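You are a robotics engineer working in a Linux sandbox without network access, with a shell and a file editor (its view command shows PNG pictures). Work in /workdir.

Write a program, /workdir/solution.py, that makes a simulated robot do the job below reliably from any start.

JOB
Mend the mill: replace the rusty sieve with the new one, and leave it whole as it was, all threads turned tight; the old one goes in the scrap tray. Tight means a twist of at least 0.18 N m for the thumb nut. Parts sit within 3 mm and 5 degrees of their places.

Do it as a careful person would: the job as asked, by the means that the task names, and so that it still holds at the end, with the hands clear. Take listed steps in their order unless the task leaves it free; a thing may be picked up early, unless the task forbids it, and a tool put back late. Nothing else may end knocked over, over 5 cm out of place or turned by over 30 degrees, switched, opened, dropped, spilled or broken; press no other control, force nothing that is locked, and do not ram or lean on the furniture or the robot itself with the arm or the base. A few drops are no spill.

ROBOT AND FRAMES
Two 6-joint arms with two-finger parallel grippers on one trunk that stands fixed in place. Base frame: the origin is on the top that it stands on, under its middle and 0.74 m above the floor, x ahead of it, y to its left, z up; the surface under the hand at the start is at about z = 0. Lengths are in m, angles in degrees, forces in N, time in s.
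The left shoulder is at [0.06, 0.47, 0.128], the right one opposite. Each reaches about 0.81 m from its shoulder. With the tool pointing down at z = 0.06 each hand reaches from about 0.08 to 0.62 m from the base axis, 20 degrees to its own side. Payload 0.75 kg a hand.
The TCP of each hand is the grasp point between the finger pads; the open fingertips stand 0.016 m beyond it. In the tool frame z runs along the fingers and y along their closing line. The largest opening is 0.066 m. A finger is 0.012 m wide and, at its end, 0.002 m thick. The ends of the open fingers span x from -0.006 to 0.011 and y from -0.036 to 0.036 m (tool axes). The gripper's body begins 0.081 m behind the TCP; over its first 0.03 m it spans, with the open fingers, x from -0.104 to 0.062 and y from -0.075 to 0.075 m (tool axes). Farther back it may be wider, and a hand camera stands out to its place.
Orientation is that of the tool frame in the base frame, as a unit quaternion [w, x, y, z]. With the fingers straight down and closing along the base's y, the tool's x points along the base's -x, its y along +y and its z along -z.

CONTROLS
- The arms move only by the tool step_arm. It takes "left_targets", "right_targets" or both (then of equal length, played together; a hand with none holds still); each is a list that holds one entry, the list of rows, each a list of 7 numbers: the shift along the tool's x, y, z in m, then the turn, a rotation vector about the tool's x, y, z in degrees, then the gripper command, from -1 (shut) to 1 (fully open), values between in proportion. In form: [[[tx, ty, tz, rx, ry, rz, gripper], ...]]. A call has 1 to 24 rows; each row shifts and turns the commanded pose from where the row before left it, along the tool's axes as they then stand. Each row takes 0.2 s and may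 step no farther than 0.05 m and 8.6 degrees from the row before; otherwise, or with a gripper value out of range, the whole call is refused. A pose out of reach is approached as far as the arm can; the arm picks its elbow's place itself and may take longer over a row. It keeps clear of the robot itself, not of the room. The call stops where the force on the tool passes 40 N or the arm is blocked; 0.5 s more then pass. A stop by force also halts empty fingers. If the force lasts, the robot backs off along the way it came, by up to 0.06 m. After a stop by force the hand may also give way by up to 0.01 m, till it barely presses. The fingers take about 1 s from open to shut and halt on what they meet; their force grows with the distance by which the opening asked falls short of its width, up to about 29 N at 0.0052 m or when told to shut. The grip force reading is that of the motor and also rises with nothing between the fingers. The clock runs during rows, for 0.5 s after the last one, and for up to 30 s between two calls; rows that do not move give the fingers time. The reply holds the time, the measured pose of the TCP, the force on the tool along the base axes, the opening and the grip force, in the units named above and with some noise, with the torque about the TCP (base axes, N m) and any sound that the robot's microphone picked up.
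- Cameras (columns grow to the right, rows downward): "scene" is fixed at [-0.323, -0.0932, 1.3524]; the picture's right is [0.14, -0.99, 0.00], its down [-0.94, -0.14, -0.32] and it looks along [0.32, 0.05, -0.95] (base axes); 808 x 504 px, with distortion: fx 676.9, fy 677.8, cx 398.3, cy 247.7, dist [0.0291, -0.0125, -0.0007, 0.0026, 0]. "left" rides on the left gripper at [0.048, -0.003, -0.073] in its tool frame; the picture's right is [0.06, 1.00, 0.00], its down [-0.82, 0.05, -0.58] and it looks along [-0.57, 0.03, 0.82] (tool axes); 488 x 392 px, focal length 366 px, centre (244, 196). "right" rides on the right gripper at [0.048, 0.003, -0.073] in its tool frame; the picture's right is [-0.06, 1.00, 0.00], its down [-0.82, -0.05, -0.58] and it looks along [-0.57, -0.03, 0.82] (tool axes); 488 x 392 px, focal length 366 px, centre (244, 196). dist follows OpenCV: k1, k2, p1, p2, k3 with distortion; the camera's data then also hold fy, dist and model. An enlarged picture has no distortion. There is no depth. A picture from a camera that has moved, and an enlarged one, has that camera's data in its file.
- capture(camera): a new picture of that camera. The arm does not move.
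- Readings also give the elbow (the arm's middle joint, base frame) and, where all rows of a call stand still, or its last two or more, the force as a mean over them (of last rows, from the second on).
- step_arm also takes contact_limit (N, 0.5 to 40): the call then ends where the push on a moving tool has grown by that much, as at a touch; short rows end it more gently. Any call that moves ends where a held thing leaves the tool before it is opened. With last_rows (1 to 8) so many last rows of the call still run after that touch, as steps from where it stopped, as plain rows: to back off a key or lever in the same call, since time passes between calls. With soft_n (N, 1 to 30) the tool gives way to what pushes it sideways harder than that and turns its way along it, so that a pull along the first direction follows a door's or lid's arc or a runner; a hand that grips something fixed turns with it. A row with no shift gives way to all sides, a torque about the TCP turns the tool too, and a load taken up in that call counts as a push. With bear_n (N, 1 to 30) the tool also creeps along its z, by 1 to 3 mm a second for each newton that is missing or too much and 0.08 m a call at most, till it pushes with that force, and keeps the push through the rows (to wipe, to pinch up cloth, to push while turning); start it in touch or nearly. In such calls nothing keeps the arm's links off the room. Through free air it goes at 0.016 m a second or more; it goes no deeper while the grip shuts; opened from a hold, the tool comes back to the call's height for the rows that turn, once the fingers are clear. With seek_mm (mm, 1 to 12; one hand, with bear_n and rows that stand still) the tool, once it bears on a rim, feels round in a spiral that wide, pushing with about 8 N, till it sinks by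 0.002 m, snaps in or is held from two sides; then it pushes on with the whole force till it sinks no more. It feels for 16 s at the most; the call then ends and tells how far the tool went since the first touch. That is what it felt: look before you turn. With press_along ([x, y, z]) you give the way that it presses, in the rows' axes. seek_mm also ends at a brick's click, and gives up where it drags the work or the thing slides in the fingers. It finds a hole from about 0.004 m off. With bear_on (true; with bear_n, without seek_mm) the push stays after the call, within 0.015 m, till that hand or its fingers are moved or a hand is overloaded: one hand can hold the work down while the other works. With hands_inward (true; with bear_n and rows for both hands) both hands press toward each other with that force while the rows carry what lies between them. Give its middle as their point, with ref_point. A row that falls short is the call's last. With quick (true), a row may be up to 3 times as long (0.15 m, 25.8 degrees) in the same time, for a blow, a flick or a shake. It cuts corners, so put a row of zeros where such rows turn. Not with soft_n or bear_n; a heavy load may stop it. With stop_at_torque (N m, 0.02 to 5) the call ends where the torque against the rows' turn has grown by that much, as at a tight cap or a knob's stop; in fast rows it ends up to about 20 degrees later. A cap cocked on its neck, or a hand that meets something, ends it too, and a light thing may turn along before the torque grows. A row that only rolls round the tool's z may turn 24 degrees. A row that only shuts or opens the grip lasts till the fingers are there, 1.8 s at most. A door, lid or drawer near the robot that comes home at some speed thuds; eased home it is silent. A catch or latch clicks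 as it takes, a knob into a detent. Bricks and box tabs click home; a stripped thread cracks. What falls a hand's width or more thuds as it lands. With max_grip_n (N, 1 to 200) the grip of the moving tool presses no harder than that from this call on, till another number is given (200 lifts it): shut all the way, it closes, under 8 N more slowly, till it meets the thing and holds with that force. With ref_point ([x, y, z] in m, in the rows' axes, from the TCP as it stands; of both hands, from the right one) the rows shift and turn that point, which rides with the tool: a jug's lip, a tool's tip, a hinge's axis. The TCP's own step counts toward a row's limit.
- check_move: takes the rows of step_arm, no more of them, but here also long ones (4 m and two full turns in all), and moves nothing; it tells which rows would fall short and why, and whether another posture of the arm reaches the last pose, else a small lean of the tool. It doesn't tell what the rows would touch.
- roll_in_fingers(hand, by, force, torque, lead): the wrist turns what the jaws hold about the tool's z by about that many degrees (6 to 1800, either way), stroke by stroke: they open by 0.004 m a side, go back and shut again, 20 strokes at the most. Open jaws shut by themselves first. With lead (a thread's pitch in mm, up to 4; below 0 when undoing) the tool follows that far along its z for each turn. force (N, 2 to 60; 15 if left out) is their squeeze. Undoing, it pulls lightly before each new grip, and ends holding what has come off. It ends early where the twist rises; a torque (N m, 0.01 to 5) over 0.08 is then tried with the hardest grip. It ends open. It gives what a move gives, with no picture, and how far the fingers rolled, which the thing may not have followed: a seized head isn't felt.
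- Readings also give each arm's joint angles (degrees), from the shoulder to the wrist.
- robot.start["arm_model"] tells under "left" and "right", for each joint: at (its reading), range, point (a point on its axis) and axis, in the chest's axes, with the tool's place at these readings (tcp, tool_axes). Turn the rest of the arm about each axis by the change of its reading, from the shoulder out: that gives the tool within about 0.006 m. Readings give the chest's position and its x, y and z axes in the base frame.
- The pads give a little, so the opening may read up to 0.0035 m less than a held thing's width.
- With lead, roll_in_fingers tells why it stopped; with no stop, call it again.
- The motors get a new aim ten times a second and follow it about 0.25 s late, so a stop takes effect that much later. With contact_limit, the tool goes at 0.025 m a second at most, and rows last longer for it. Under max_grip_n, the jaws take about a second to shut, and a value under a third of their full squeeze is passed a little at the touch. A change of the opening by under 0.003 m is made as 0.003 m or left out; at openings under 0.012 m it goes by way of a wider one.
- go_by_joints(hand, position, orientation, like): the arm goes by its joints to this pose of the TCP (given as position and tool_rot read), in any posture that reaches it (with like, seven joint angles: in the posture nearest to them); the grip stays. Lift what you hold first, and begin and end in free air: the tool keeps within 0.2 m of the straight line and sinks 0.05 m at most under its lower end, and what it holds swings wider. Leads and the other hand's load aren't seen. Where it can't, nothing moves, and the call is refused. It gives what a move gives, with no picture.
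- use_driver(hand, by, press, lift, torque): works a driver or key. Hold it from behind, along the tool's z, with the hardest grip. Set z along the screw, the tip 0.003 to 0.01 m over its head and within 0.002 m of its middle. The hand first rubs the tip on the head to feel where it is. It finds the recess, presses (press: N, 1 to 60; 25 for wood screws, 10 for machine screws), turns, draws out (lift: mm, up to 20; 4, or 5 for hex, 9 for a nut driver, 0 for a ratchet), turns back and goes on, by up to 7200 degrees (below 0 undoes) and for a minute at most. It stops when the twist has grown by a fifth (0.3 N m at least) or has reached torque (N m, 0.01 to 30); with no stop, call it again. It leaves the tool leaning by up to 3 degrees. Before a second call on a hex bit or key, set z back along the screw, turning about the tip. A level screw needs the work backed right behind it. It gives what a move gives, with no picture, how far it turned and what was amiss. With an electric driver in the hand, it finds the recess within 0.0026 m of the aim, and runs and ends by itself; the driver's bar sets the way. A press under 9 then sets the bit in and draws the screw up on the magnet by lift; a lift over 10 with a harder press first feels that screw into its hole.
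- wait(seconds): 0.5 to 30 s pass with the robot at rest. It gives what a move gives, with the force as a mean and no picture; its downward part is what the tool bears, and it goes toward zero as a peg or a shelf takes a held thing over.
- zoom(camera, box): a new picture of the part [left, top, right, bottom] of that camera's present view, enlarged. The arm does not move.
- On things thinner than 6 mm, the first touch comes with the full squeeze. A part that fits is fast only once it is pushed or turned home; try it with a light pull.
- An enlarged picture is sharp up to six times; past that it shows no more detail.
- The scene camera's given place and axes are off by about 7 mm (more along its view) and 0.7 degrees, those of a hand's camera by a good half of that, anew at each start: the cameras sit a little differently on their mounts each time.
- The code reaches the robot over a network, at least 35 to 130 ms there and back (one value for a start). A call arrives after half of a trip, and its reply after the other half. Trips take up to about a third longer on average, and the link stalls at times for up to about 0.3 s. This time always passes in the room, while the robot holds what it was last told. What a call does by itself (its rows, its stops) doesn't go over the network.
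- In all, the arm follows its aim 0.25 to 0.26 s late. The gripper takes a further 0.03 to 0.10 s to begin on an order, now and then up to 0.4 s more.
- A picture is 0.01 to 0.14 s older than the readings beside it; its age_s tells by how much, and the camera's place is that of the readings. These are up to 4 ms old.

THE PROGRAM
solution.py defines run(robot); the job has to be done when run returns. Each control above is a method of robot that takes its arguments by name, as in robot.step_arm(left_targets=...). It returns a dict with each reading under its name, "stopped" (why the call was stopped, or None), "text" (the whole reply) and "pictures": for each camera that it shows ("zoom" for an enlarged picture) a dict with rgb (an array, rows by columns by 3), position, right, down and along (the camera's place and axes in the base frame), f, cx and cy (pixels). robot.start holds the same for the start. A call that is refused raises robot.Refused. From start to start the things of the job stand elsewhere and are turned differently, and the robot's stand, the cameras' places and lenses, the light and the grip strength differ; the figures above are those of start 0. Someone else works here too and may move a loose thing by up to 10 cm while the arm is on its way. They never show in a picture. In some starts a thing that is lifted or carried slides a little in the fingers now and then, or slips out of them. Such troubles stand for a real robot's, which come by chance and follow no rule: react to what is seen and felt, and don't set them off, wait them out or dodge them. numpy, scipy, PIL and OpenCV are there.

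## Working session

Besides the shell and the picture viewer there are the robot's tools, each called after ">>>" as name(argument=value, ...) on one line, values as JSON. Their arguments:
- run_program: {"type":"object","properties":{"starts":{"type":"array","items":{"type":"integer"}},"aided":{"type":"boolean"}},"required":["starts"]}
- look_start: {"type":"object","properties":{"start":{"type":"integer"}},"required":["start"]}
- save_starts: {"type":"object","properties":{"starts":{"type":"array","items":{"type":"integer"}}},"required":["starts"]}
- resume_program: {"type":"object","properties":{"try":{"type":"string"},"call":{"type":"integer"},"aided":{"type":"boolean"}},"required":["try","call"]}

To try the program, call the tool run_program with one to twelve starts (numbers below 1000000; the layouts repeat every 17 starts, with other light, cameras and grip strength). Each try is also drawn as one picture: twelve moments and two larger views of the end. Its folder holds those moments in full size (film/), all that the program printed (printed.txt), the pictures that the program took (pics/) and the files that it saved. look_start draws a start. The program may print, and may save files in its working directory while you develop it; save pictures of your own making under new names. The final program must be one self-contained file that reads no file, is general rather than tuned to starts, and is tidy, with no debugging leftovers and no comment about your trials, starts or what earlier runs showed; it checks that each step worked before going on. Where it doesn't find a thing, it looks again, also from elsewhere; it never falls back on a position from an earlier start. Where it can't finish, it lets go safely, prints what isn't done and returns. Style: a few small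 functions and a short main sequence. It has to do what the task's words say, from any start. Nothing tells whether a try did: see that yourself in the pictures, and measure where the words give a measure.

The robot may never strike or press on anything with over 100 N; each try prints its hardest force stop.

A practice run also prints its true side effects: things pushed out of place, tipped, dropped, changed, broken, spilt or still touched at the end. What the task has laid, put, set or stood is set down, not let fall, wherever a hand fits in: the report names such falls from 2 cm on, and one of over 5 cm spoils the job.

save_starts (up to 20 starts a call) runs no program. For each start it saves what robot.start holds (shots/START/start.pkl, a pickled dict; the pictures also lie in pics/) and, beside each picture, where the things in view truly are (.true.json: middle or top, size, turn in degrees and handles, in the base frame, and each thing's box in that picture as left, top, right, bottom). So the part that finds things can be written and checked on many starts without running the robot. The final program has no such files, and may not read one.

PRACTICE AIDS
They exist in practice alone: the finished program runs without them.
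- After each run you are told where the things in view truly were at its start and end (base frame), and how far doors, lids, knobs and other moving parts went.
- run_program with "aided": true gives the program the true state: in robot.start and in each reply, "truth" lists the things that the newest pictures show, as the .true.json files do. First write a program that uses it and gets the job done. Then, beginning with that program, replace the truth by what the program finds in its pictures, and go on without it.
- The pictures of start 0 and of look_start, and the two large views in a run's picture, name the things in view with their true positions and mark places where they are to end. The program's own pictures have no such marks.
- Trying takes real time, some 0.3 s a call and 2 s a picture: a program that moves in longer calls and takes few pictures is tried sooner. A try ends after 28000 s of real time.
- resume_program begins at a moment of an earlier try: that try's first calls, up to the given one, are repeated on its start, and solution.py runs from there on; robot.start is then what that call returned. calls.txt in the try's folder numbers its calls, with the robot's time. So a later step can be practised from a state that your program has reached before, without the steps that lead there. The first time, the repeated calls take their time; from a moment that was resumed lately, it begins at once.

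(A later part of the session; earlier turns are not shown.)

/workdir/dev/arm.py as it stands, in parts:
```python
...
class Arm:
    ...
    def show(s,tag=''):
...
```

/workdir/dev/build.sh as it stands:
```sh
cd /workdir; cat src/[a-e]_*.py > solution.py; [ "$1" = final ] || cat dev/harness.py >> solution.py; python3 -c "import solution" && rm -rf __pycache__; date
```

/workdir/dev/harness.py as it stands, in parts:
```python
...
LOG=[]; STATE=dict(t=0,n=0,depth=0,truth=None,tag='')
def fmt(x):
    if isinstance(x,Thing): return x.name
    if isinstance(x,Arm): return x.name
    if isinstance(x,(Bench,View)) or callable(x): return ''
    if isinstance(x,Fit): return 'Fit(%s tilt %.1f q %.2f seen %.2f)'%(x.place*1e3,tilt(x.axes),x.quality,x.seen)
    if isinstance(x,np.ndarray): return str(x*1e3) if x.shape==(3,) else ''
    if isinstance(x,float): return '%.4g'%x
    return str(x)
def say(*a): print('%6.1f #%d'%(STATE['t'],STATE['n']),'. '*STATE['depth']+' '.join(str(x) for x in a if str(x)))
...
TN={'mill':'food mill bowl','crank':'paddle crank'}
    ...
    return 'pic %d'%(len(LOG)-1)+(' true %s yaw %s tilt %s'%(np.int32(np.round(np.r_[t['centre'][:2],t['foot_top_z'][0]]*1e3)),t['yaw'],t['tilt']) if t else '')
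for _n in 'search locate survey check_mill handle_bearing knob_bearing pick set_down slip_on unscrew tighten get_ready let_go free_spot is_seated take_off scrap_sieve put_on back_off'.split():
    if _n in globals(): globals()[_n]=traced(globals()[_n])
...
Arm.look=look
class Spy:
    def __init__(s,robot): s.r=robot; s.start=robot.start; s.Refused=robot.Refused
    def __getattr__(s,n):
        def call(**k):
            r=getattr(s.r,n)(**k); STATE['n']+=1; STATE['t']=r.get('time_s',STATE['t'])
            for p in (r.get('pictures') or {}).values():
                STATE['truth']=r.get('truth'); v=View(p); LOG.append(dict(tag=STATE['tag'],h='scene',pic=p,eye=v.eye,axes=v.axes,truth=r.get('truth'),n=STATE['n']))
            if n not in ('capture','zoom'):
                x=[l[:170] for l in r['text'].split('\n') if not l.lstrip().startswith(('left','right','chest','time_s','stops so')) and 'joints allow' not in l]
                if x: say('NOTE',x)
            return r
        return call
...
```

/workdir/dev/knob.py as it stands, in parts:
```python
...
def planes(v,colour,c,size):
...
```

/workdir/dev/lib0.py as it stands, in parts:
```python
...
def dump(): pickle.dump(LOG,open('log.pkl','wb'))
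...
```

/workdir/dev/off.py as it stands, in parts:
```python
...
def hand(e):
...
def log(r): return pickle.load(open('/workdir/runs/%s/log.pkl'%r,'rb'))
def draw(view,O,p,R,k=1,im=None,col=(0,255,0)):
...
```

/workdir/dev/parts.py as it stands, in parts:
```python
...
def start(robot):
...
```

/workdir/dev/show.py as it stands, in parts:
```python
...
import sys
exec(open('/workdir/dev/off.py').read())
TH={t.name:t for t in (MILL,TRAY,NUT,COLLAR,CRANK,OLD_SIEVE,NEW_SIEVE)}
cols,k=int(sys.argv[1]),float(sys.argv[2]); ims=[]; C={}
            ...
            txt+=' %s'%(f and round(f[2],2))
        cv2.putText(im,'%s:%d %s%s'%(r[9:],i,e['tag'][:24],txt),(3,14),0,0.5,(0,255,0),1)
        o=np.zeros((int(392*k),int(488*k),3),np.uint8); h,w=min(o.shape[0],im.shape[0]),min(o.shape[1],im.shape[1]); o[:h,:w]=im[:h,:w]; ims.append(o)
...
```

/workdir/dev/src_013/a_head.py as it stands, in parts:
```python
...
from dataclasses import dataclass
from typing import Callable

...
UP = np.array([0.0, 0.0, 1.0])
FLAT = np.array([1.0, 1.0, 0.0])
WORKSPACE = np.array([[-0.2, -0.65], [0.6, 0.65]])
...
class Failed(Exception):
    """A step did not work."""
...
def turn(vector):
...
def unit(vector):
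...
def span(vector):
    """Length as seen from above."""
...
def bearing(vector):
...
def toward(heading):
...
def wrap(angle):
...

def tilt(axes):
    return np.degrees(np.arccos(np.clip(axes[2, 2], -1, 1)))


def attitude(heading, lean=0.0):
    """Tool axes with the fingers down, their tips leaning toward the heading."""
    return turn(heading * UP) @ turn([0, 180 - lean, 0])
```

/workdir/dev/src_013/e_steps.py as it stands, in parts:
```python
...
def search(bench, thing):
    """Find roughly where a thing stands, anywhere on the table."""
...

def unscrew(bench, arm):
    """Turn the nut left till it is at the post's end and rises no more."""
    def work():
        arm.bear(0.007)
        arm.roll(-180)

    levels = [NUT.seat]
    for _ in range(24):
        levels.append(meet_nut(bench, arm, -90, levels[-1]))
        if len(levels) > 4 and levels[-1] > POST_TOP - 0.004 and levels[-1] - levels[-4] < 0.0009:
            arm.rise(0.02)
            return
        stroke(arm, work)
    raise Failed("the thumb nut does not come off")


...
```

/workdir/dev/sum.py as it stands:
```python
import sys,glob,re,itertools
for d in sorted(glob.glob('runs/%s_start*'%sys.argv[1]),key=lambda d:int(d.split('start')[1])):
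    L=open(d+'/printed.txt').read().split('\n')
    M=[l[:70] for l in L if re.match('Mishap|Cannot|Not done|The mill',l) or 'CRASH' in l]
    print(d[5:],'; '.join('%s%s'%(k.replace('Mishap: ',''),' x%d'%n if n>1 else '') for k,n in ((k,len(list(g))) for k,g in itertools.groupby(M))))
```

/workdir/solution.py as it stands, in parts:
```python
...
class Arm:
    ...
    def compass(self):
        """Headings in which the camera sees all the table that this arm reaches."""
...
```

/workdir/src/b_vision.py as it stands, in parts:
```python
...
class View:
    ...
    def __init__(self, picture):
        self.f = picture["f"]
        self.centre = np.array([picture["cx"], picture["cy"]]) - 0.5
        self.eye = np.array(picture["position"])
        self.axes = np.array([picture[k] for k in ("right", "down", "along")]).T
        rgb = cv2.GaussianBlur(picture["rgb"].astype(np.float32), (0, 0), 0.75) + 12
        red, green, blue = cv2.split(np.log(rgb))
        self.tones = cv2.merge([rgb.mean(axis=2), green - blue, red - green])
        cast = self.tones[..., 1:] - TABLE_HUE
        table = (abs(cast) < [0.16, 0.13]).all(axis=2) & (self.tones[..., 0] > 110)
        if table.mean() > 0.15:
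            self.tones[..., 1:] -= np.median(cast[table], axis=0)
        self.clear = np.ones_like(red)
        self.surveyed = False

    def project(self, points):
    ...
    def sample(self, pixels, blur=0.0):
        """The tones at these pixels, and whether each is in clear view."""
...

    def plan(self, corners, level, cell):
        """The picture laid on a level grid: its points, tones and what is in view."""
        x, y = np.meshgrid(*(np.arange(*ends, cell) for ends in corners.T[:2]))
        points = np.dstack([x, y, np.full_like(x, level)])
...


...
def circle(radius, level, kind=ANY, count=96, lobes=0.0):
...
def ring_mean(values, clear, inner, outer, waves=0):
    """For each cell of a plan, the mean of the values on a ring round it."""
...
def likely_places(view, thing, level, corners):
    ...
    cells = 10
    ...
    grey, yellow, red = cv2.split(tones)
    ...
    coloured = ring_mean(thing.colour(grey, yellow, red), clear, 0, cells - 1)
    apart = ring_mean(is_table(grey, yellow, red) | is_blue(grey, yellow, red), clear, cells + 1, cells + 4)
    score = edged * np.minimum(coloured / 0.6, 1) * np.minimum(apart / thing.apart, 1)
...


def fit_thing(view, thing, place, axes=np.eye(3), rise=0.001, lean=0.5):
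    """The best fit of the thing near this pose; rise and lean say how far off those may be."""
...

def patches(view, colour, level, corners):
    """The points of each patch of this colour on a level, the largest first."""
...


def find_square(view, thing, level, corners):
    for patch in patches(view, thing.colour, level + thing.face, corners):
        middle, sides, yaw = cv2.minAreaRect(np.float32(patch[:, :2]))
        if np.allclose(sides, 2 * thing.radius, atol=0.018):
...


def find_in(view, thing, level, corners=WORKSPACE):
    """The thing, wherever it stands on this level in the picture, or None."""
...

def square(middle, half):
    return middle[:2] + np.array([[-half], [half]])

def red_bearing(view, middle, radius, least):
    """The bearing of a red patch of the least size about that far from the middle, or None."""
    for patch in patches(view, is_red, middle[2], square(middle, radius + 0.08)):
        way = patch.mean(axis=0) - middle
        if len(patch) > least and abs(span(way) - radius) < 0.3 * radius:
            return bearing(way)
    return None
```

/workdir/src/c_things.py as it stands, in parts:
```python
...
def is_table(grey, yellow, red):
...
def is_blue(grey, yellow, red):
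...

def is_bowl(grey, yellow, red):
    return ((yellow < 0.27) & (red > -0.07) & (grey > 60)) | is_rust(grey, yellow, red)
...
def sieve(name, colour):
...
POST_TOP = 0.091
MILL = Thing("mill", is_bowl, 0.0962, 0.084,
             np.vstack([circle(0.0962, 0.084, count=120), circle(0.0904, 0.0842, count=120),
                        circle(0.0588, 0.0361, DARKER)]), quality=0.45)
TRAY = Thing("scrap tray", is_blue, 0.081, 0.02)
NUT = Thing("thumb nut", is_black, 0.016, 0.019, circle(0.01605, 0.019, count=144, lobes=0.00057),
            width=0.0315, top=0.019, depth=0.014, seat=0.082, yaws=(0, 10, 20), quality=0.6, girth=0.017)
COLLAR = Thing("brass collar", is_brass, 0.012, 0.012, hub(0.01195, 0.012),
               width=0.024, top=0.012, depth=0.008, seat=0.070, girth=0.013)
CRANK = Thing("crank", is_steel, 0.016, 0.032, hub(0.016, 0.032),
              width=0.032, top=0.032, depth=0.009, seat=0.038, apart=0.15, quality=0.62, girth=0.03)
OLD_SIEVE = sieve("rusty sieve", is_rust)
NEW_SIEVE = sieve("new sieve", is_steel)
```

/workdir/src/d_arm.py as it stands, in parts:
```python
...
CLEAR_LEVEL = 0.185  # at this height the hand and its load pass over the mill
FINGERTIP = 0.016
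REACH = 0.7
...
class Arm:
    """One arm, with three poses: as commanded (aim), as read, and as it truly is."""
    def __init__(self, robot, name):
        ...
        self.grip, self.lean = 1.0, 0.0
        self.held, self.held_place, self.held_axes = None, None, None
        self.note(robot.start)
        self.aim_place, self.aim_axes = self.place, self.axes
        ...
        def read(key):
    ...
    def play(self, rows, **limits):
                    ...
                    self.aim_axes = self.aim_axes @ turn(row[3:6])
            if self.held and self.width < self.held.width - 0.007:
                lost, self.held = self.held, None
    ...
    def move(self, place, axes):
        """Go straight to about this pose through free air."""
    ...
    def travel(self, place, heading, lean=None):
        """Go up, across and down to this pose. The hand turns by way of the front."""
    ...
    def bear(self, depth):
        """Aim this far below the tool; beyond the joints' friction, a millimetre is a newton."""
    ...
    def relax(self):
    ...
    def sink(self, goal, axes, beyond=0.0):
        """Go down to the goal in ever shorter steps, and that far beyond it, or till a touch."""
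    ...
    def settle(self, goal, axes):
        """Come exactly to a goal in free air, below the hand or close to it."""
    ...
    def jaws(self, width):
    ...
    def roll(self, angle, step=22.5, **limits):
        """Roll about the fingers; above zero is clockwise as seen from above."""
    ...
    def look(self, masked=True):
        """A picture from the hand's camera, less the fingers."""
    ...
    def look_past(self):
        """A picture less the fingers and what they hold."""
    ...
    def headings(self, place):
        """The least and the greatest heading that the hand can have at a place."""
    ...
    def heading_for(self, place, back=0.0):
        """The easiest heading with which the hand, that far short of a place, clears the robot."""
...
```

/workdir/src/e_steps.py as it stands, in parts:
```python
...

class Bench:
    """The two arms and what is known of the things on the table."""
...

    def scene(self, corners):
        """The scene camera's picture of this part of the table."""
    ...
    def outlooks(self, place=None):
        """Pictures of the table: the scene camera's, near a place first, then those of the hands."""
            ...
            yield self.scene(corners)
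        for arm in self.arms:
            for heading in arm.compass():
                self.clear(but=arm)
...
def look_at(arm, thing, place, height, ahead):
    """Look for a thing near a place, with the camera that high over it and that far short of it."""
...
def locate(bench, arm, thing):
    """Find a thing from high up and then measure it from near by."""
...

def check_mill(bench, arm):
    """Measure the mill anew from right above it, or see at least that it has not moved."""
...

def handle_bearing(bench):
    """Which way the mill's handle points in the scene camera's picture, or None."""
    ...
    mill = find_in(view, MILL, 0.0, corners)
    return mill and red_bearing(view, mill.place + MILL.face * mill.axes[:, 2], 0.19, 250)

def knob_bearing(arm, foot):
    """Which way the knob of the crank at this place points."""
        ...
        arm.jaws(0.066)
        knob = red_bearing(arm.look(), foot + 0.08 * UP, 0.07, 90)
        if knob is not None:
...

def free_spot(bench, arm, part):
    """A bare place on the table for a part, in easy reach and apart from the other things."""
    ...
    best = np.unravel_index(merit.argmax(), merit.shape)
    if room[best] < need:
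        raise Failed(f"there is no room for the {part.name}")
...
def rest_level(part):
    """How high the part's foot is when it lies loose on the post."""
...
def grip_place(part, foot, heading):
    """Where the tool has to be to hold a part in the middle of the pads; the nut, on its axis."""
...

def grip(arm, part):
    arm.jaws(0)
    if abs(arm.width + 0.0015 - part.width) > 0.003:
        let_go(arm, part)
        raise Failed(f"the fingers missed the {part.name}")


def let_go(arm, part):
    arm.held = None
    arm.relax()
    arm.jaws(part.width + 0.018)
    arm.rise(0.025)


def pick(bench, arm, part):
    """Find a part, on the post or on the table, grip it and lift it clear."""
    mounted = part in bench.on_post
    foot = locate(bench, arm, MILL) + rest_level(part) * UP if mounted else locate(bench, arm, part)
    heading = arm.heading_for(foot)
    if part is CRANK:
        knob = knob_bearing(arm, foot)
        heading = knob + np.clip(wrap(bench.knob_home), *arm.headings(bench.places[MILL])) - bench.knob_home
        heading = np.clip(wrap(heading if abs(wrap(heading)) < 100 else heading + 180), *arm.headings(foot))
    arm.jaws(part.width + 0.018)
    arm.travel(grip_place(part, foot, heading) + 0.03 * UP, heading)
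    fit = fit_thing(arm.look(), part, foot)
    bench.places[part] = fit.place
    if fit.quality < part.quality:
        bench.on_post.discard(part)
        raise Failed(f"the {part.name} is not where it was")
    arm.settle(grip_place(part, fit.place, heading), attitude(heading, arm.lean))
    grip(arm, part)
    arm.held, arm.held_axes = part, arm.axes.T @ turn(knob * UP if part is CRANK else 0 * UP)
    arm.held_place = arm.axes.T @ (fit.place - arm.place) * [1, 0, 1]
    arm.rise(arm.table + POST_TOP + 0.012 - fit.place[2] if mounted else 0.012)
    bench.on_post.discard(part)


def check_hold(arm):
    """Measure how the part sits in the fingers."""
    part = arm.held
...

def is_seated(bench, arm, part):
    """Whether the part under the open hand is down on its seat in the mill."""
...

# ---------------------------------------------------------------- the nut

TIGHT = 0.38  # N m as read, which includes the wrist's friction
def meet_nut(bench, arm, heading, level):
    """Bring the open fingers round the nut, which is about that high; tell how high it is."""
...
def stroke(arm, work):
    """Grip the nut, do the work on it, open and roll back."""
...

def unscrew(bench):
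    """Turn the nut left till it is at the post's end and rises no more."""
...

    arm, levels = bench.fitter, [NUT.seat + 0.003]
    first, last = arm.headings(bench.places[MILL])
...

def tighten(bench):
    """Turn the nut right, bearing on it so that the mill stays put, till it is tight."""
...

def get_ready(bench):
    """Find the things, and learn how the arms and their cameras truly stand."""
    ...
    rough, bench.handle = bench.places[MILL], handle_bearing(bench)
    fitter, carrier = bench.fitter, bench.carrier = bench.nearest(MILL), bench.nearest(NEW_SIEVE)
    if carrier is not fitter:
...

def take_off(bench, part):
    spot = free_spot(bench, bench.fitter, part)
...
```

```bash
cd /workdir; cp -r src dev/src_019; python3 - <<'E'
def sub(p,pairs):
    s=open(p).read()
    for a,b in pairs:
        if isinstance(a,tuple):
            i=s.index(a[0]); j=s.index(a[1],i) if a[1] else len(s); s=s[:i]+b+s[j:]
        else:
            assert s.count(a)==1,(p,a,s.count(a)); s=s.replace(a,b)
    open(p,'w').write(s)
open('dev/sub.py','w').write('''def sub(p,pairs):
    s=open(p).read()
    for a,b in pairs:
        if isinstance(a,tuple):
            i=s.index(a[0]); j=s.index(a[1],i) if a[1] else len(s); s=s[:i]+b+s[j:]
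        else:
            assert s.count(a)==1,(p,a,s.count(a)); s=s.replace(a,b)
    open(p,'w').write(s)
''')
sub('src/a_head.py',[('from typing import','from itertools import product\nfrom typing import'),
('''def tilt(axes):
    return np.degrees(np.arccos(np.clip(axes[2, 2], -1, 1)))
''','''def tilt(axes):
    return np.degrees(np.arccos(np.clip(axes[2, 2], -1, 1)))


def square(middle, half):
    return middle[:2] + np.array([[-half], [half]])
''')])
sub('src/b_vision.py',[
(('def patches(','def find_square'),'''def patches(view, colour, level, corners, least):
    """The points, a millimetre apart, of each patch of this colour and the least area on a level."""
    points, tones, clear = view.plan(corners, level, 0.001)
    labels = cv2.connectedComponents(cv2.medianBlur(np.uint8(colour(*cv2.split(tones)) & clear), 7))[1]
    sizes = np.bincount(labels.ravel())
    return [points[labels == k] for k in np.argsort(-sizes) if k and sizes[k] > least * 1e6]


'''),
('level + thing.face, corners):\n        middle','level + thing.face, corners, 0.003):\n        middle'),
(('def square(',None),'''def red_bearing(view, middle, radius, least):
    """The bearing of a red patch of the least area about that far from the middle, or None."""
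    for patch in patches(view, is_red, middle[2], square(middle, radius + 0.08), least):
        way = patch.mean(axis=0) - middle
        if abs(span(way) - radius) < 0.3 * radius:
            return bearing(way)
    return None


def silhouettes(view, body, corners):
    """The patches of about the body's colour and size."""
    found = patches(view, body.colour, 0.04, corners, 0.35 * body.area)
    return [patch for patch in found if len(patch) < 2.3e6 * body.area]


def is_on_ground(view, patch):
    """Whether the table or the tray shows round a patch."""
    middle = patch.mean(axis=0)
    ring = middle + circle(span(patch - middle).max() + 0.008, 0)[:, :3]
    tones, clear = view.sample(view.project(ring)[None])
    return np.mean(is_ground(*cv2.split(tones)) & clear) > 0.3


def touching_planes(view, patch):
    """Planes through the camera that touch a patch: each one's outward normal and its offset."""
    ways = circle(1, 0, count=24)[:, :3]
    normals = unit(np.cross(patch[(patch @ ways.T).argmax(axis=0)] - view.eye, np.cross(UP, ways)))
    return np.c_[normals, normals @ view.eye]


def fit_body(planes, body):
    """How many of the planes the body can touch at once, with its middle and its axis then."""
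    order = np.arange(1500)
    height = 1 - (order + 0.5) / len(order) * (2 if body.one_way_up else 1)
    axes = np.c_[np.cos(2.4 * order), np.sin(2.4 * order), height / np.sqrt(1 - height ** 2)]
    along = (unit(axes) @ planes[:, :3].T)[..., None]
    radii, levels = np.transpose(body.profile)
    offsets = planes[:, 3] - (radii * np.sqrt(1 - along ** 2) + levels * along).max(axis=2)
    terms, trust = np.c_[planes[:, :3], np.ones(len(planes))], np.ones_like(offsets)
    for scale in np.geomspace(0.02, 0.0015, 7):
        weighted = terms.T * trust[:, None]
        # The unknowns are the middle and a small swelling of all the patches.
        answers = np.linalg.solve(weighted @ terms + np.diag([1e-6, 1e-6, 1e-6, 20]),
                                  weighted @ offsets[..., None])[..., 0]
        trust = 1 / (1 + ((offsets - answers @ terms.T) / scale) ** 2) ** 2
    scores = trust.sum(axis=1) * (abs(answers[:, 3]) < 0.0015)
    best = scores.argmax()
    return scores[best], answers[best, :3], unit(axes[best])


'''),
('''ring_mean(is_table(grey, yellow, red) | is_blue(grey, yellow, red), clear''','''ring_mean(is_ground(grey, yellow, red), clear'''),
])
sub('src/c_things.py',[('''def is_bowl(''','''def is_ground(grey, yellow, red):
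    return is_table(grey, yellow, red) | is_blue(grey, yellow, red)


def is_bowl('''),
('''NEW_SIEVE = sieve("new sieve", is_steel)
''','''NEW_SIEVE = sieve("new sieve", is_steel)


@dataclass
class Body:
    """The round piece of a part by which it is found and gripped when it has fallen."""
    colour: Callable
    area: float  # as seen from most sides
    level: float  # height of its gripped middle over the part's foot
    profile: list  # radii, each with its height over that middle
    depth: float = 0.005  # how far past the middle the fingertips go
    swing: float = 33  # how far the hand may lean to stand the part up
    one_way_up: bool = False


KNOB = [(0.0058, -0.0227), (0.0092, -0.0154), (0.0109, 0.0042), (0.0075, 0.013)]
DISC = [(0.0563, -0.017), (0.0563, -0.013)]
BODIES = {
    CRANK: Body(is_red, 0.0005, 0.084, KNOB, depth=0.008, swing=60, one_way_up=True),
    NUT: Body(is_black, 0.0009, 0.0095, [(0.0163, -0.0095), (0.0163, 0.0095)]),
    COLLAR: Body(is_brass, 0.00045, 0.006, [(0.012, -0.006), (0.012, 0.006)], depth=0.0035),
    OLD_SIEVE: Body(is_rust, 0.009, 0.017, DISC),
    NEW_SIEVE: Body(is_steel, 0.009, 0.017, DISC),
}
''')])
sub('src/d_arm.py',[('''        self.held, self.held_place, self.held_axes = None, None, None
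''','''        self.held = self.held_width = None
        self.held_place = self.held_axes = None  # the held part's pose in the tool frame
'''),
('self.width < self.held.width - 0.007','self.width < self.held_width - 0.006'),
])
sub('src/e_steps.py',[
(('class Bench:','    def scene('),'''ASTRAY, ON_TABLE, ON_POST, FITTED = range(4)


class Bench:
    """The two arms and what is known of the things on the table."""

    def __init__(self, robot):
        self.robot = robot
        self.arms = [Arm(robot, name) for name in ("left", "right")]
        self.fitter, self.carrier = self.arms  # the arm at the mill and that at the tray
        self.places = {}
        self.states = {part: ON_TABLE if part is NEW_SIEVE else ON_POST for part in BODIES}
        self.scene_error = np.zeros(3)
        self.ground = self.room = None  # points of the table and the bare space round each
        self.handle = self.knob_home = None  # bearings of the mill's handle and the crank's knob

    def nearest(self, place):
        return min(self.fitter, self.carrier, key=lambda arm: span(place - arm.shoulder))

    def is_mounted(self, thing):
        return self.states.get(thing) in (ON_POST, FITTED)

'''),
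(('def check_mill','def handle_bearing'),'''def mill_stands(bench, arm):
    """Whether the mill under the hand stands as it did; if enough shows, it is measured anew."""
    fit = fit_thing(arm.look_past(), MILL, bench.places[MILL] * FLAT + arm.table * UP, rise=0.002, lean=0.3)
    if fit.quality < 0.35 or fit.place[2] > arm.table + 0.006:
        return False
    if fit.seen > 0.2:
        bench.places[MILL] = fit.place + MILL.face * (fit.axes[:, 2] - UP)
    return True


def stands_at(arm, part, foot):
    """Whether the hand's camera sees the part standing at this place."""
    fit = fit_thing(arm.look(), part, foot, rise=0.003)
    return fit.quality > part.quality and span(fit.place - foot) < 0.008 and fit.place[2] < foot[2] + 0.0035


'''),
('0.19, 250)','0.19, 0.001)'),('0.07, 90)','0.07, 0.00036)'),
(('def free_spot','    merit ='),'''def free_spot(bench, arm, part, enough=0.2):
    """A bare place on the table for a part, in easy reach and apart from the other things."""
    room = bench.room * (abs(span(bench.ground - arm.shoulder) - 0.35) < 0.1) * (bench.ground[..., 0] > 0.1)
    for other, place in bench.places.items():
        if other is not part and not bench.is_mounted(other):
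            room = np.minimum(room, span(bench.ground - place) - (0.085 if other is CRANK else other.radius))
'''),
('room[best] < need','room[best] < (0.05 if part in (NUT, COLLAR) else 0.075)'),
(('def grip(arm','# ---------------------------------------------------------------- the nut'),'''def grip(arm, part):
    arm.jaws(0)
    if abs(arm.width + 0.0015 - part.width) > 0.003:
        raise Failed(f"the fingers missed the {part.name}")


def let_go(arm):
    arm.held = None
    arm.relax()
    arm.jaws(arm.width + 0.019)
    arm.rise(0.025)


def take_hold(bench, arm, part, foot, heading):
    """Look at a standing part once more from just above it, and grip it."""
    arm.jaws(part.width + 0.018)
    arm.travel(grip_place(part, foot, heading) + 0.03 * UP, heading)
    fit = fit_thing(arm.look(), part, foot)
    if fit.quality < part.quality:
        raise Failed(f"the {part.name} is not where it was")
    bench.places[part] = fit.place
    arm.settle(grip_place(part, fit.place, heading), attitude(heading, arm.lean))
    grip(arm, part)


def pick(bench, arm, part):
    """Find a part, on the post or on the table, grip it and lift it clear."""
    mounted, bench.states[part] = bench.is_mounted(part), ASTRAY
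    if mounted and part is NUT:
        unscrew(bench, arm)
    foot = locate(bench, arm, MILL) + rest_level(part) * UP if mounted else locate(bench, arm, part)
    heading, yaw = arm.heading_for(foot), 0
    if part is CRANK:
        yaw = knob_bearing(arm, foot)
        heading = yaw + np.clip(bench.knob_home, *arm.headings(bench.places[MILL])) - bench.knob_home
        heading = np.clip(wrap(heading if abs(wrap(heading)) < 100 else heading + 180), *arm.headings(foot))
    take_hold(bench, arm, part, foot, heading)
    low, axes = arm.place, arm.axes
    arm.held, arm.held_width = part, arm.width
    arm.held_place, arm.held_axes = axes.T @ (bench.places[part] - low) * [1, 0, 1], axes.T @ turn(yaw * UP)
    arm.rise(0.012 + mounted * (POST_TOP - rest_level(part)))
    if mounted and not mill_stands(bench, arm):
        arm.sink(low, axes)
        let_go(arm)
        raise Failed(f"the mill comes up with the {part.name}")


def check_hold(arm):
    """Measure how the part sits in the fingers."""
    part = arm.held
    fit = fit_thing(arm.look(), part, arm.place + arm.axes @ arm.held_place, arm.axes @ arm.held_axes,
                    rise=0.003, lean=2)
    if fit.quality < part.quality or tilt(fit.axes.T @ arm.axes @ arm.held_axes) > 5:
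        raise Failed(f"the {part.name} has shifted in the fingers")
    arm.held_place = arm.axes.T @ (fit.place - arm.place)


def set_down(bench, arm, foot, lean):
    """Stand the held part on a level place. A hand that leans far does so toward the table's end."""
    part = arm.held
    heading = arm.heading_for(foot) if abs(lean) < 20 else -90 * arm.side * np.sign(lean)
    axes = attitude(heading, lean)
    goal = foot - axes @ arm.held_place
    arm.travel(goal + 0.045 * UP, heading, lean)
    bench.places[part] = foot
    arm.sink(goal, axes, beyond=0.005)
    if arm.place[2] > goal[2] + 0.013:
        bench.room = np.minimum(bench.room, span(bench.ground - foot))
        raise Failed(f"something is under the {part.name}")
    let_go(arm)


def slip_on(bench, arm, heading):
    """Lower the held part over the post till it sits."""
    part, axes = arm.held, attitude(heading, arm.lean)
    arm.travel(bench.places[MILL] - axes @ arm.held_place + (POST_TOP + 0.03) * UP, heading)
    check_hold(arm)
    if not mill_stands(bench, arm):
        raise Failed("the mill is not where it was")
    middle = bench.places[MILL] - axes @ arm.held_place
    for count in range(12):
        goal = middle + 0.001 * np.sqrt(count) * toward(137.5 * count)
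        arm.settle(goal + (POST_TOP + 0.004) * UP, axes)
        arm.sink(goal + (POST_TOP - 0.004) * UP, axes)
        if arm.push < 15:
            arm.sink(goal + rest_level(part) * UP, axes, beyond=0.004)
        if abs(arm.place[2] - goal[2] - rest_level(part)) < 0.004:
            return
        arm.rise(goal[2] + POST_TOP + 0.01 - arm.place[2])
        check_hold(arm)
        middle = bench.places[MILL] - axes @ arm.held_place
    raise Failed(f"the {part.name} does not go down the post")


def aim_crank(bench, arm, foot, heading):
    """Turn the crank on the post till its knob points as it did at first."""
    for _ in range(3):
        error = wrap(knob_bearing(arm, foot) - bench.knob_home)
        if abs(error) < 2.5:
            return
        take_hold(bench, arm, CRANK, foot, heading)
        arm.roll(error)
        let_go(arm)


'''),
('def unscrew(bench):','def unscrew(bench, arm):'),
('arm, levels = bench.fitter, [NUT.seat + 0.003]','levels = [NUT.seat + 0.003]'),
(('def tighten(bench):','def get_ready'),'''def turn_home(arm, last):
    """Turn the nut right, bearing on it so that the mill stays put; tell whether it got tight."""
    arm.bear(0.011)
    arm.roll(arm.heading - last, step=12, stop_at_torque=0.15)
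    for _ in range(int((arm.heading - last) / 4)):
        arm.bear(0.013)
        arm.roll(4)
        if arm.twist > TIGHT:
            return True
    return False


def tighten(bench, arm):
    """Screw down the nut that the hand has set on the post."""
    arm.held, levels = None, [rest_level(NUT)]
    last, first = arm.headings(bench.places[MILL])
    while not stroke(arm, lambda: turn_home(arm, last)):
        levels.append(meet_nut(bench, arm, first, levels[-1]))
        if len(levels) > 5 and levels[-1] > levels[-6] - 0.001:
            raise Failed("the thumb nut does not take the thread")
    arm.rise(0.025)


# ---------------------------------------------------------------- mishaps

def landing_places(bench, part):
    """Where a part may have fallen: where it was last, in the mill, or where its colour shows."""
    last = bench.places.get(part, bench.places[MILL])
    yield from (last, bench.places[MILL])
    for view in bench.outlooks(last):
        yield from (fit.place for fit in [find_in(view, part, 0.0)] if fit)
        for patch in silhouettes(view, BODIES[part], WORKSPACE):
            if is_on_ground(view, patch):
                yield patch.mean(axis=0)


def measure_fallen(arm, body, place):
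    """The middle and the axis of a body that lies near this place, from four sides; or None."""
    choices = []
    for heading in np.linspace(*arm.headings(place), 4):
        arm.travel(place * FLAT - 0.05 * toward(heading) + 0.22 * UP, heading, 0)
        view = arm.look()
        found = silhouettes(view, body, square(place, 0.16))
        found.sort(key=lambda patch: span(patch.mean(axis=0) - place))
        choices.append([touching_planes(view, patch) for patch in found[:2]] + [np.zeros((0, 4))])
    fits = [fit_body(planes, body) for planes in map(np.vstack, product(*choices)) if len(planes) > 24]
    touches, middle, axis = max(fits, key=lambda fit: fit[0], default=(0, place, UP))
    return (middle, axis) if touches > 36 and 0 < middle[2] - arm.table < 0.19 else None


def stand_up(bench, arm, part, middle, axis):
    """Grip a fallen part across its axis, swing it upright and stand it on the table."""
    body, spot = BODIES[part], free_spot(bench, arm, part)
    aside = middle - bench.places[MILL]
    way = aside if span(axis) < 0.2 or (part in (NUT, COLLAR) and span(aside) < MILL.radius) else axis
    heading = np.clip(wrap(2 * bearing(way)) / 2, *arm.headings(middle))
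    slant = np.degrees(np.arctan2(-axis @ toward(heading), axis[2]))
    lean = np.clip(slant, -20, 20)
    last_lean = np.clip(lean - slant, -body.swing, body.swing)
    pinch, axes = np.array([0.0025, 0, FINGERTIP - body.depth]), attitude(heading, lean)
    arm.jaws(part.width + 0.018)
    arm.travel(middle - axes @ pinch + 0.06 * UP, heading, lean)
    arm.sink(middle - axes @ pinch, axes)
    arm.relax()
    arm.jaws(0)
    if arm.width < 0.008:
        raise Failed(f"the fingers missed the {part.name}")
    arm.held, arm.held_width = part, arm.width
    arm.held_place = pinch - body.level * attitude(0, last_lean)[2]
    arm.rise(0.03)
    for place in (middle, spot):
        arm.move(place * FLAT + (CLEAR_LEVEL + body.level) * UP, axes)
    set_down(bench, arm, spot, last_lean)


def retrieve(bench, part):
    """Look for a part that has gone astray. Note where it stands, or go a step toward standing it up."""
    mill, visited = locate(bench, bench.fitter, MILL), []
    if stands_at(bench.fitter, part, mill + rest_level(part) * UP):
        bench.states[part] = ON_POST
        return
    for place in landing_places(bench, part):
        arm = bench.nearest(place)
        if span(place - arm.shoulder) > REACH or any(span(place - other) < 0.04 for other in visited):
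            continue
        visited.append(place)
        bench.clear(but=arm)
        fit = span(place - mill) > 0.05 and look_at(arm, part, place, 0.28, 0.156)
        if fit:
            bench.places[part], bench.states[part] = fit.place, ON_TABLE
            return
        pose = measure_fallen(arm, BODIES[part], place)
        if pose and span(pose[0] - mill) < MILL.radius and bench.is_mounted(CRANK):
            break
        if pose:
            stand_up(bench, arm, part, *(measure_fallen(arm, BODIES[part], pose[0]) or pose))
            return
    if not bench.is_mounted(CRANK):
        raise Failed(f"the {part.name} was not found")
    take_apart(bench)


def back_off(bench):
    """Set down whatever a hand holds, and take the hands away."""
    for arm in bench.arms:
        if arm.held:
            arm.rise(0.05)
            set_down(bench, arm, free_spot(bench, arm, arm.held), arm.lean)
        elif arm.place[2] < CLEAR_LEVEL - 0.025:
            let_go(arm)
    bench.clear()


def recover(bench):
    """After a mishap, see to it that each part is on the post or stands on the table."""
    back_off(bench)
    for _ in range(6):
        strays = [part for part, state in bench.states.items() if state == ASTRAY]
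        if not strays:
            return
        retrieve(bench, strays[0])
    raise Failed(f"the {strays[0].name} cannot be stood up")


# ---------------------------------------------------------------- the job

'''),
('bench.nearest(MILL), bench.nearest(NEW_SIEVE)','bench.nearest(rough), bench.nearest(bench.places[NEW_SIEVE])'),
(('def take_off',None),'''def take_apart(bench):
    arm = bench.fitter
    for part in filter(bench.is_mounted, (NUT, COLLAR, CRANK)):
        spot = free_spot(bench, arm, part, 0.13 if part is CRANK else 0.09)
        pick(bench, arm, part)
        set_down(bench, arm, spot, arm.lean)
        if not stands_at(arm, part, spot):
            raise Failed(f"the {part.name} does not stand where it was set down")
        bench.states[part] = ON_TABLE


def scrap_sieve(bench):
    arm = bench.carrier
    if not bench.is_mounted(OLD_SIEVE) and bench.nearest(bench.places[OLD_SIEVE]) is not arm:
        put_on(bench, OLD_SIEVE)  # the hands pass it on by way of the post
    tray = locate(bench, arm, TRAY)
    pick(bench, arm, OLD_SIEVE)
    set_down(bench, arm, tray + 0.004 * UP, arm.lean)
    if span(locate(bench, arm, OLD_SIEVE) - locate(bench, arm, TRAY)) > 0.02:
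        raise Failed("the rusty sieve is not in the tray")
    bench.states[OLD_SIEVE] = ON_TABLE


def put_on(bench, part):
    """Fetch a part and seat it on the post; the nut is turned tight."""
    arm = bench.nearest(bench.places[part]) if part in (OLD_SIEVE, NEW_SIEVE) else bench.fitter
    handle = handle_bearing(bench) if part is CRANK else None
    if None not in (handle, bench.handle):
        bench.knob_home, bench.handle = wrap(bench.knob_home + handle - bench.handle), handle
    mill = locate(bench, arm, MILL)
    heading = arm.headings(mill)[1] if part is NUT else arm.heading_for(mill)
    if part in (OLD_SIEVE, NEW_SIEVE):
        arm.travel(grip_place(part, mill + (POST_TOP + 0.02) * UP, heading), heading)
        mill_stands(bench, arm)  # measured now, as the sieve will hide it
    pick(bench, arm, part)
    if part is CRANK:
        knob = bearing(attitude(0) @ arm.held_axes[:, 0])
        heading = np.clip(wrap(bench.knob_home - knob), *arm.headings(mill) + [-5, 5])
    slip_on(bench, arm, heading)
    if part is NUT:
        tighten(bench, arm)
    else:
        let_go(arm)
    seat = bench.places[MILL] * FLAT + (arm.table + part.seat) * UP
    if not stands_at(arm, part, seat):
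        raise Failed(f"the {part.name} does not sit in its place")
    if part is CRANK:
        aim_crank(bench, arm, seat, heading)
    bench.states[part] = FITTED


def put_together(bench):
    for part in (NEW_SIEVE, CRANK, COLLAR, NUT):
        if bench.states[part] != FITTED:
            put_on(bench, part)


def attempt(bench, *steps):
    """Do the steps, and tell whether they worked."""
    try:
        for step in steps:
            step(bench)
    except (Failed, bench.robot.Refused) as mishap:
        print(f"Mishap: {mishap}.")
        return False
    return True


STEPS = [
    ("find the things", get_ready),
    ("take off the thumb nut, the collar and the crank", take_apart),
    ("put the rusty sieve in the scrap tray", scrap_sieve),
    ("put the mill together with the new sieve and tighten the nut", put_together),
    ("take the hands away", Bench.clear),
]


def run(robot):
    bench = Bench(robot)
    for done, (_, step) in enumerate(STEPS):
        if not (attempt(bench, step) or any(attempt(bench, recover, step) for _ in range(8))):
            attempt(bench, back_off)
            print("Not done: " + "; ".join(name for name, _ in STEPS[done:]) + ".")
            return
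    print("The mill is mended.")
'''),
])
E
grep -h -A1 'check_mill' runs/019_start*/printed.txt | grep 'fit_thing mill' | sed -E 's/.*Fit\(\[(.*)\] tilt.* q ([0-9.]+) seen ([0-9.]+).*/\2 \3 \1/' | sort -n | head -8
```

```text
0.65 0.15 184.5  14.   -0.6
0.66 0.23  202.8 -110.8    0.1
0.68 0.23 179.5  57.6  -0.5
0.71 0.26 221.1   0.1   0.5
0.71 0.27 213.3  72.1  -0.4
0.72 0.14 203.5  54.5  -0.3
0.74 0.12 208.   71.3   0.2
0.75 0.22 189.9 -24.8  -0.6
```

```bash
cd /workdir; python3 - <<'E'
exec(open('dev/sub.py').read())
sub('src/e_steps.py',[
(('    if arm.place[2] > goal[2] + 0.013:','    let_go(arm)'),''),
('''    fit = fit_thing(arm.look(), part, foot, rise=0.003)
    return fit.quality > part.quality and span(fit.place - foot) < 0.008 and fit.place[2] < foot[2] + 0.0035
''','''    view = arm.look()
    fit = fit_thing(view, part, foot, rise=0.003)
    return (fit.quality > part.quality and span(fit.place - foot) < 0.008 and fit.place[2] < foot[2] + 0.0035
            and view.share(part.colour, fit.place + part.face * UP, 0.7 * part.radius) > 0.4)
'''),
('''    bench.clear()
    for view in [bench.scene(WORKSPACE), *map(bench.fitter.look_toward, bench.fitter.compass())]:
''','''    for view in bench.outlooks():
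'''),
('''        for arm in self.arms:
            for heading in arm.compass():''','''        for arm in dict.fromkeys([self.carrier, self.fitter]):
            for heading in arm.compass():'''),
('''            if is_on_ground(view, patch):
                yield patch.mean(axis=0)
''','''            middle = patch.mean(axis=0)
            if view.share(is_ground, middle, span(patch - middle).max() + 0.008) > 0.3:
                yield middle
'''),
])
sub('src/b_vision.py',[(('def is_on_ground','def touching_planes'),''),
('''    def plan(self''','''    def share(self, colour, middle, radius):
        """How much of what shows of a level circle has this colour."""
        tones, clear = self.sample(self.project(middle + circle(radius, 0)[None, :, :3]))
        return np.sum(colour(*cv2.split(tones)) & clear) / max(clear.sum(), 1)

    def plan(self''')])
sub('dev/harness.py',[
("'search locate survey check_mill handle_bearing knob_bearing pick set_down slip_on unscrew tighten get_ready let_go free_spot is_seated take_off scrap_sieve put_on back_off'","'locate survey mill_stands handle_bearing knob_bearing pick set_down slip_on unscrew tighten get_ready free_spot stands_at take_apart scrap_sieve put_on back_off retrieve measure_fallen stand_up aim_crank map_room'"),
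("    if isinstance(x,float)","    if isinstance(x,Body): return [k.name for k,b in BODIES.items() if b is x][0]\n    if isinstance(x,tuple): return ' '.join(map(fmt,x))\n    if isinstance(x,float)"),
(("class Spy:",None),'''_mf=measure_fallen
def measure_fallen(arm,body,place):
    r=_mf(arm,body,place); th=[k for k,b in BODIES.items() if b is body][0]
    for e in LOG[-4:]: e['body']=(th.name,r,place)
    t=[t for e in LOG[-4:] for t in e['truth'] or [] if t['name']==TN.get(th.name,th.name)]
    say('  pics',len(LOG)-4,'..',t and {k:t[-1][k] for k in ('centre','yaw','tilt')})
    return r
DROP=dict(left=None,open=0,done=set(),width=0)
_pick=pick
def pick(bench,arm,part):
    key=part.name,bench.is_mounted(part); DROP['left']=None
    if key not in DROP['done'] and RNG.random()<CHANCE.get(key,0):
        DROP.update(left=RNG.uniform(*(((0.07,0.2) if part.seat<0.05 else (0.02,0.15)) if key[1] else (0.08,0.45))),arm=arm); say('PLAN DROP',key,DROP['left'])
    DROP['done'].add(key)
    return _pick(bench,arm,part)
def inject(k):
    arm=DROP.get('arm')
    if not arm or not arm.held or arm.name+'_targets' not in k: return
    for row in k[arm.name+'_targets'][0]:
        if DROP['left'] is not None:
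            DROP['left']-=np.linalg.norm(row[:3])
            if DROP['left']<0: DROP.update(left=None,open=1); say('INJECTED DROP',arm.held.name)
        if DROP['open']: row[6]=(arm.held_width+0.01)/0.033-1
class Spy:
    def __init__(s,robot): s.r=robot; s.start=robot.start; s.Refused=robot.Refused
    def __getattr__(s,n):
        def call(**k):
            if n=='step_arm': inject(k)
            r=getattr(s.r,n)(**k); STATE['n']+=1
            if DROP['open']:
                DROP['open']=0; r=s.r.step_arm(**{DROP['arm'].name+'_targets':[[[0]*6+[-1]]]}); STATE['n']+=1
            STATE['t']=r.get('time_s',STATE['t'])
            for p in (r.get('pictures') or {}).values():
                STATE['truth']=r.get('truth'); LOG.append(dict(tag=STATE['tag'],h='scene',pic=p,eye=np.array(p['position']),axes=np.array([p[k] for k in ('right','down','along')]).T,truth=r.get('truth'),n=STATE['n']))
            if n not in ('capture','zoom'):
                x=[l[:170] for l in r['text'].split('\\n') if not l.lstrip().startswith(('left','right','chest','time_s','stops so')) and 'joints allow' not in l]
                if x: say('NOTE',x)
            return r
        return call
THINGS={t.name:t for t in (MILL,TRAY,*BODIES)}
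class Dump(pickle.Pickler):
    def persistent_id(s,o): return o.name if isinstance(o,Thing) else 'robot' if isinstance(o,Spy) else o.__name__ if o is Bench or o is Arm else None
class Load(pickle.Unpickler):
    def persistent_load(s,k): return dict(THINGS,robot=STATE['spy'],Bench=Bench,Arm=Arm)[k]
def snapshot(bench):
    with open('state_%d.pkl'%STATE['n'],'wb') as f: Dump(f).dump((bench,bench.robot.start,STATE['n'],STATE['step']))
_attempt=attempt
def attempt(bench,*steps):
    STATE['step']=([f for _,f in STEPS]+[back_off]).index(steps[-1]); snapshot(bench); say('ATTEMPT',STATE['step'],len(steps))
    STATE['tries']=STATE.get('tries',0)+(len(steps)>1)
    if STATE['tries']>MAXTRIES or len(LOG)>MAXPICS or STATE['step']>LASTSTEP: raise SystemExit
    return _attempt(bench,*steps)
_run=run
def run(robot):
    global RNG
    spy=STATE['spy']=Spy(robot); RNG=np.random.default_rng(SEED+int(abs(robot.start['left_position'][1])*1e4))
    try:
        if RESUME:
            bench,spy.start,STATE['n'],k=Load(open(RESUME,'rb')).load()
            for _,step in STEPS[k:]:
                if not any(attempt(bench,recover,step) for _ in range(8)): break
        else: _run(spy)
        say('END')
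    except SystemExit: say('CUT SHORT')
    except Exception: say('CRASH',traceback.format_exc()[-700:])
    finally: pickle.dump(LOG,open('log.pkl','wb')); print(' '*3000)
CHANCE,SEED,RESUME,MAXTRIES,MAXPICS,LASTSTEP={},0,None,7,260,9
''')])
open('dev/build.sh','w').write('''cd /workdir; cat src/[a-e]_*.py > solution.py; [ "$1" = final ] || { cat dev/harness.py; echo "$1"; } >> solution.py; python3 -c "import solution" && rm -rf __pycache__; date
''')
sub('dev/sum.py',[("or 'CRASH' in l]","or re.search('CRASH|CUT|INJECTED',l)]\n    M=[re.sub(r'.*#(\\d+)[ .]*INJECTED DROP',r'#\\1 INJ',l).replace(' slipped from the fingers',' slip') for l in M]")])
sub('dev/show.py',[("        cv2.putText","""        if e.get('body') and e['body'][1]:
            b=BODIES[TH[e['body'][0]]]; m,a=e['body'][1]; R=Rotation.align_vectors([a],[UP])[0].as_matrix()
            draw(v,np.vstack([circle(r,z,count=30) for r,z in b.profile]),m,R,kk,im)
        cv2.putText""")])
E
cat > dev/chk.py <<'E'
# re-run the finders on logged pictures and compare
exec(open('/workdir/dev/off.py').read())
import sys,multiprocessing as mp
TH={t.name:t for t in (MILL,TRAY,*BODIES)}
def one(d):
    cv2.setNumThreads(1); L=log(d[5:]); out=[]; sh={}
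    for i,e in enumerate(L):
        for n,f in e.get('fits',[]):
            v=hand(e); v.surveyed=e.get('surveyed',False); t=TH[n]
            if e['tag'].startswith(('is_seated','stands_at','pick')) and f[2]>0.6 and t is not MILL: sh.setdefault(n[:6],[]).append(v.share(t.colour,f[0]+t.face*UP,0.7*t.radius))
            if e['tag'].startswith(('locate','get_ready')) and (f or n in('scrap tray','rusty sieve') and i in(60,62,72,86)):
                g=find_in(v,t,f[0][2] if f and v.surveyed and n!='rusty sieve' else 0.,square(f[0],0.13+t.radius) if f and e['h']!='scene' else WORKSPACE)
                if not g or not f or span(g.place-f[0])>0.004: out.append((i,n,f and round(f[2],2),g and round(g.quality,2)))
    return d[5:],out,{k:round(min(x),2) for k,x in sh.items()}
with mp.Pool(6) as p:
    for r in p.map(one,sorted(sum((glob.glob('runs/%s_start*'%a) for a in sys.argv[1:]),[]))): print(*[str(x).replace('np.float64','') for x in r])
E
nproc; time python3 dev/chk.py 019
```

```text
2
019_start17 [] {'thumb ': (1.0), 'brass ': (1.0), 'crank': (1.0), 'rusty ': (0.73), 'new si': (0.7)}
019_start18 [(81, 'brass collar', (1.0), (1.0))] {'thumb ': (1.0), 'brass ': (1.0), 'crank': (1.0), 'rusty ': (0.31), 'new si': (0.67)}
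019_start19 [] {'thumb ': (1.0), 'brass ': (1.0), 'crank': (1.0), 'rusty ': (0.86), 'new si': (0.6)}
019_start20 [(91, 'crank', (0.64), None)] {'thumb ': (1.0), 'brass ': (1.0), 'crank': (1.0)}
019_start21 [(85, 'crank', (0.73), (0.73))] {'thumb ': (1.0), 'brass ': (1.0), 'crank': (1.0), 'rusty ': (0.72), 'new si': (0.57)}
019_start22 [] {'thumb ': (1.0), 'brass ': (0.92), 'crank': (0.98), 'rusty ': (0.72), 'new si': (0.7)}
019_start23 [(60, 'rusty sieve', None, (0.88)), (61, 'rusty sieve', (0.92), (0.92)), (62, 'rusty sieve', None, (0.9)), (63, 'rusty sieve', (0.95), (0.94)), (65, 'rusty sieve', (0.93), (0.93)), (67, 'rusty sieve', (0.93), (0.93)), (72, 'rusty sieve', None, (0.89)), (86, 'scrap tray', None, 1.0), (87, 'scrap tray', 1.0, 1.0), (89, 'scrap tray', 1.0, 1.0), (91, 'scrap tray', 1.0, 1.0), (109, 'scrap tray', 1.0, 1.0), (111, 'scrap tray', 1.0, 1.0), (113, 'scrap tray', 1.0, 1.0), (131, 'scrap tray', 1.0, 1.0), (133, 'scrap tray', 1.0, 1.0), (135, 'scrap tray', 1.0, 1.0)] {'thumb ': (1.0), 'brass ': (1.0), 'crank': (1.0), 'rusty ': (0.95)}
019_start24 [] {'thumb ': (1.0), 'brass ': (1.0), 'crank': (0.99), 'rusty ': (0.68), 'new si': (0.66)}
019_start25 [] {'thumb ': (1.0), 'brass ': (1.0), 'crank': (0.99), 'rusty ': (0.66), 'new si': (0.69)}
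019_start30 [] {'thumb ': (1.0), 'brass ': (1.0), 'crank': (1.0), 'rusty ': (0.8), 'new si': (0.61)}
019_start31 [] {'thumb ': (1.0), 'brass ': (0.96), 'crank': (0.99), 'rusty ': (0.89), 'new si': (0.67)}
019_start33 [] {'thumb ': (1.0), 'brass ': (0.94), 'crank': (0.99), 'rusty ': (0.69), 'new si': (0.67)}
real	0m19.707s
user	0m35.434s
sys	0m1.901s
```

```bash
cd /workdir; sed -i 's/0.7 \* part.radius) > 0.4/part.radius - 0.0035) > 0.3/' src/e_steps.py; sed -i 's/0.7\*t.radius/t.radius-0.0035/' dev/chk.py; python3 dev/chk.py 019 | sed -E 's/\[.*\]//' | head -4; sh dev/build.sh "CHANCE={(p.name,True):0.6 for p in BODIES}; LASTSTEP=2; MAXTRIES=5; MAXPICS=190"
```

```text
019_start17  {'thumb ': (1.0), 'brass ': (1.0), 'crank': (1.0), 'rusty ': (0.94), 'new si': (1.0)}
019_start18  {'thumb ': (1.0), 'brass ': (1.0), 'crank': (1.0), 'rusty ': (1.0), 'new si': (1.0)}
019_start19  {'thumb ': (1.0), 'brass ': (1.0), 'crank': (1.0), 'rusty ': (1.0), 'new si': (1.0)}
019_start20  {'thumb ': (1.0), 'brass ': (1.0), 'crank': (1.0)}
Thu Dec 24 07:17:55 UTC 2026
```

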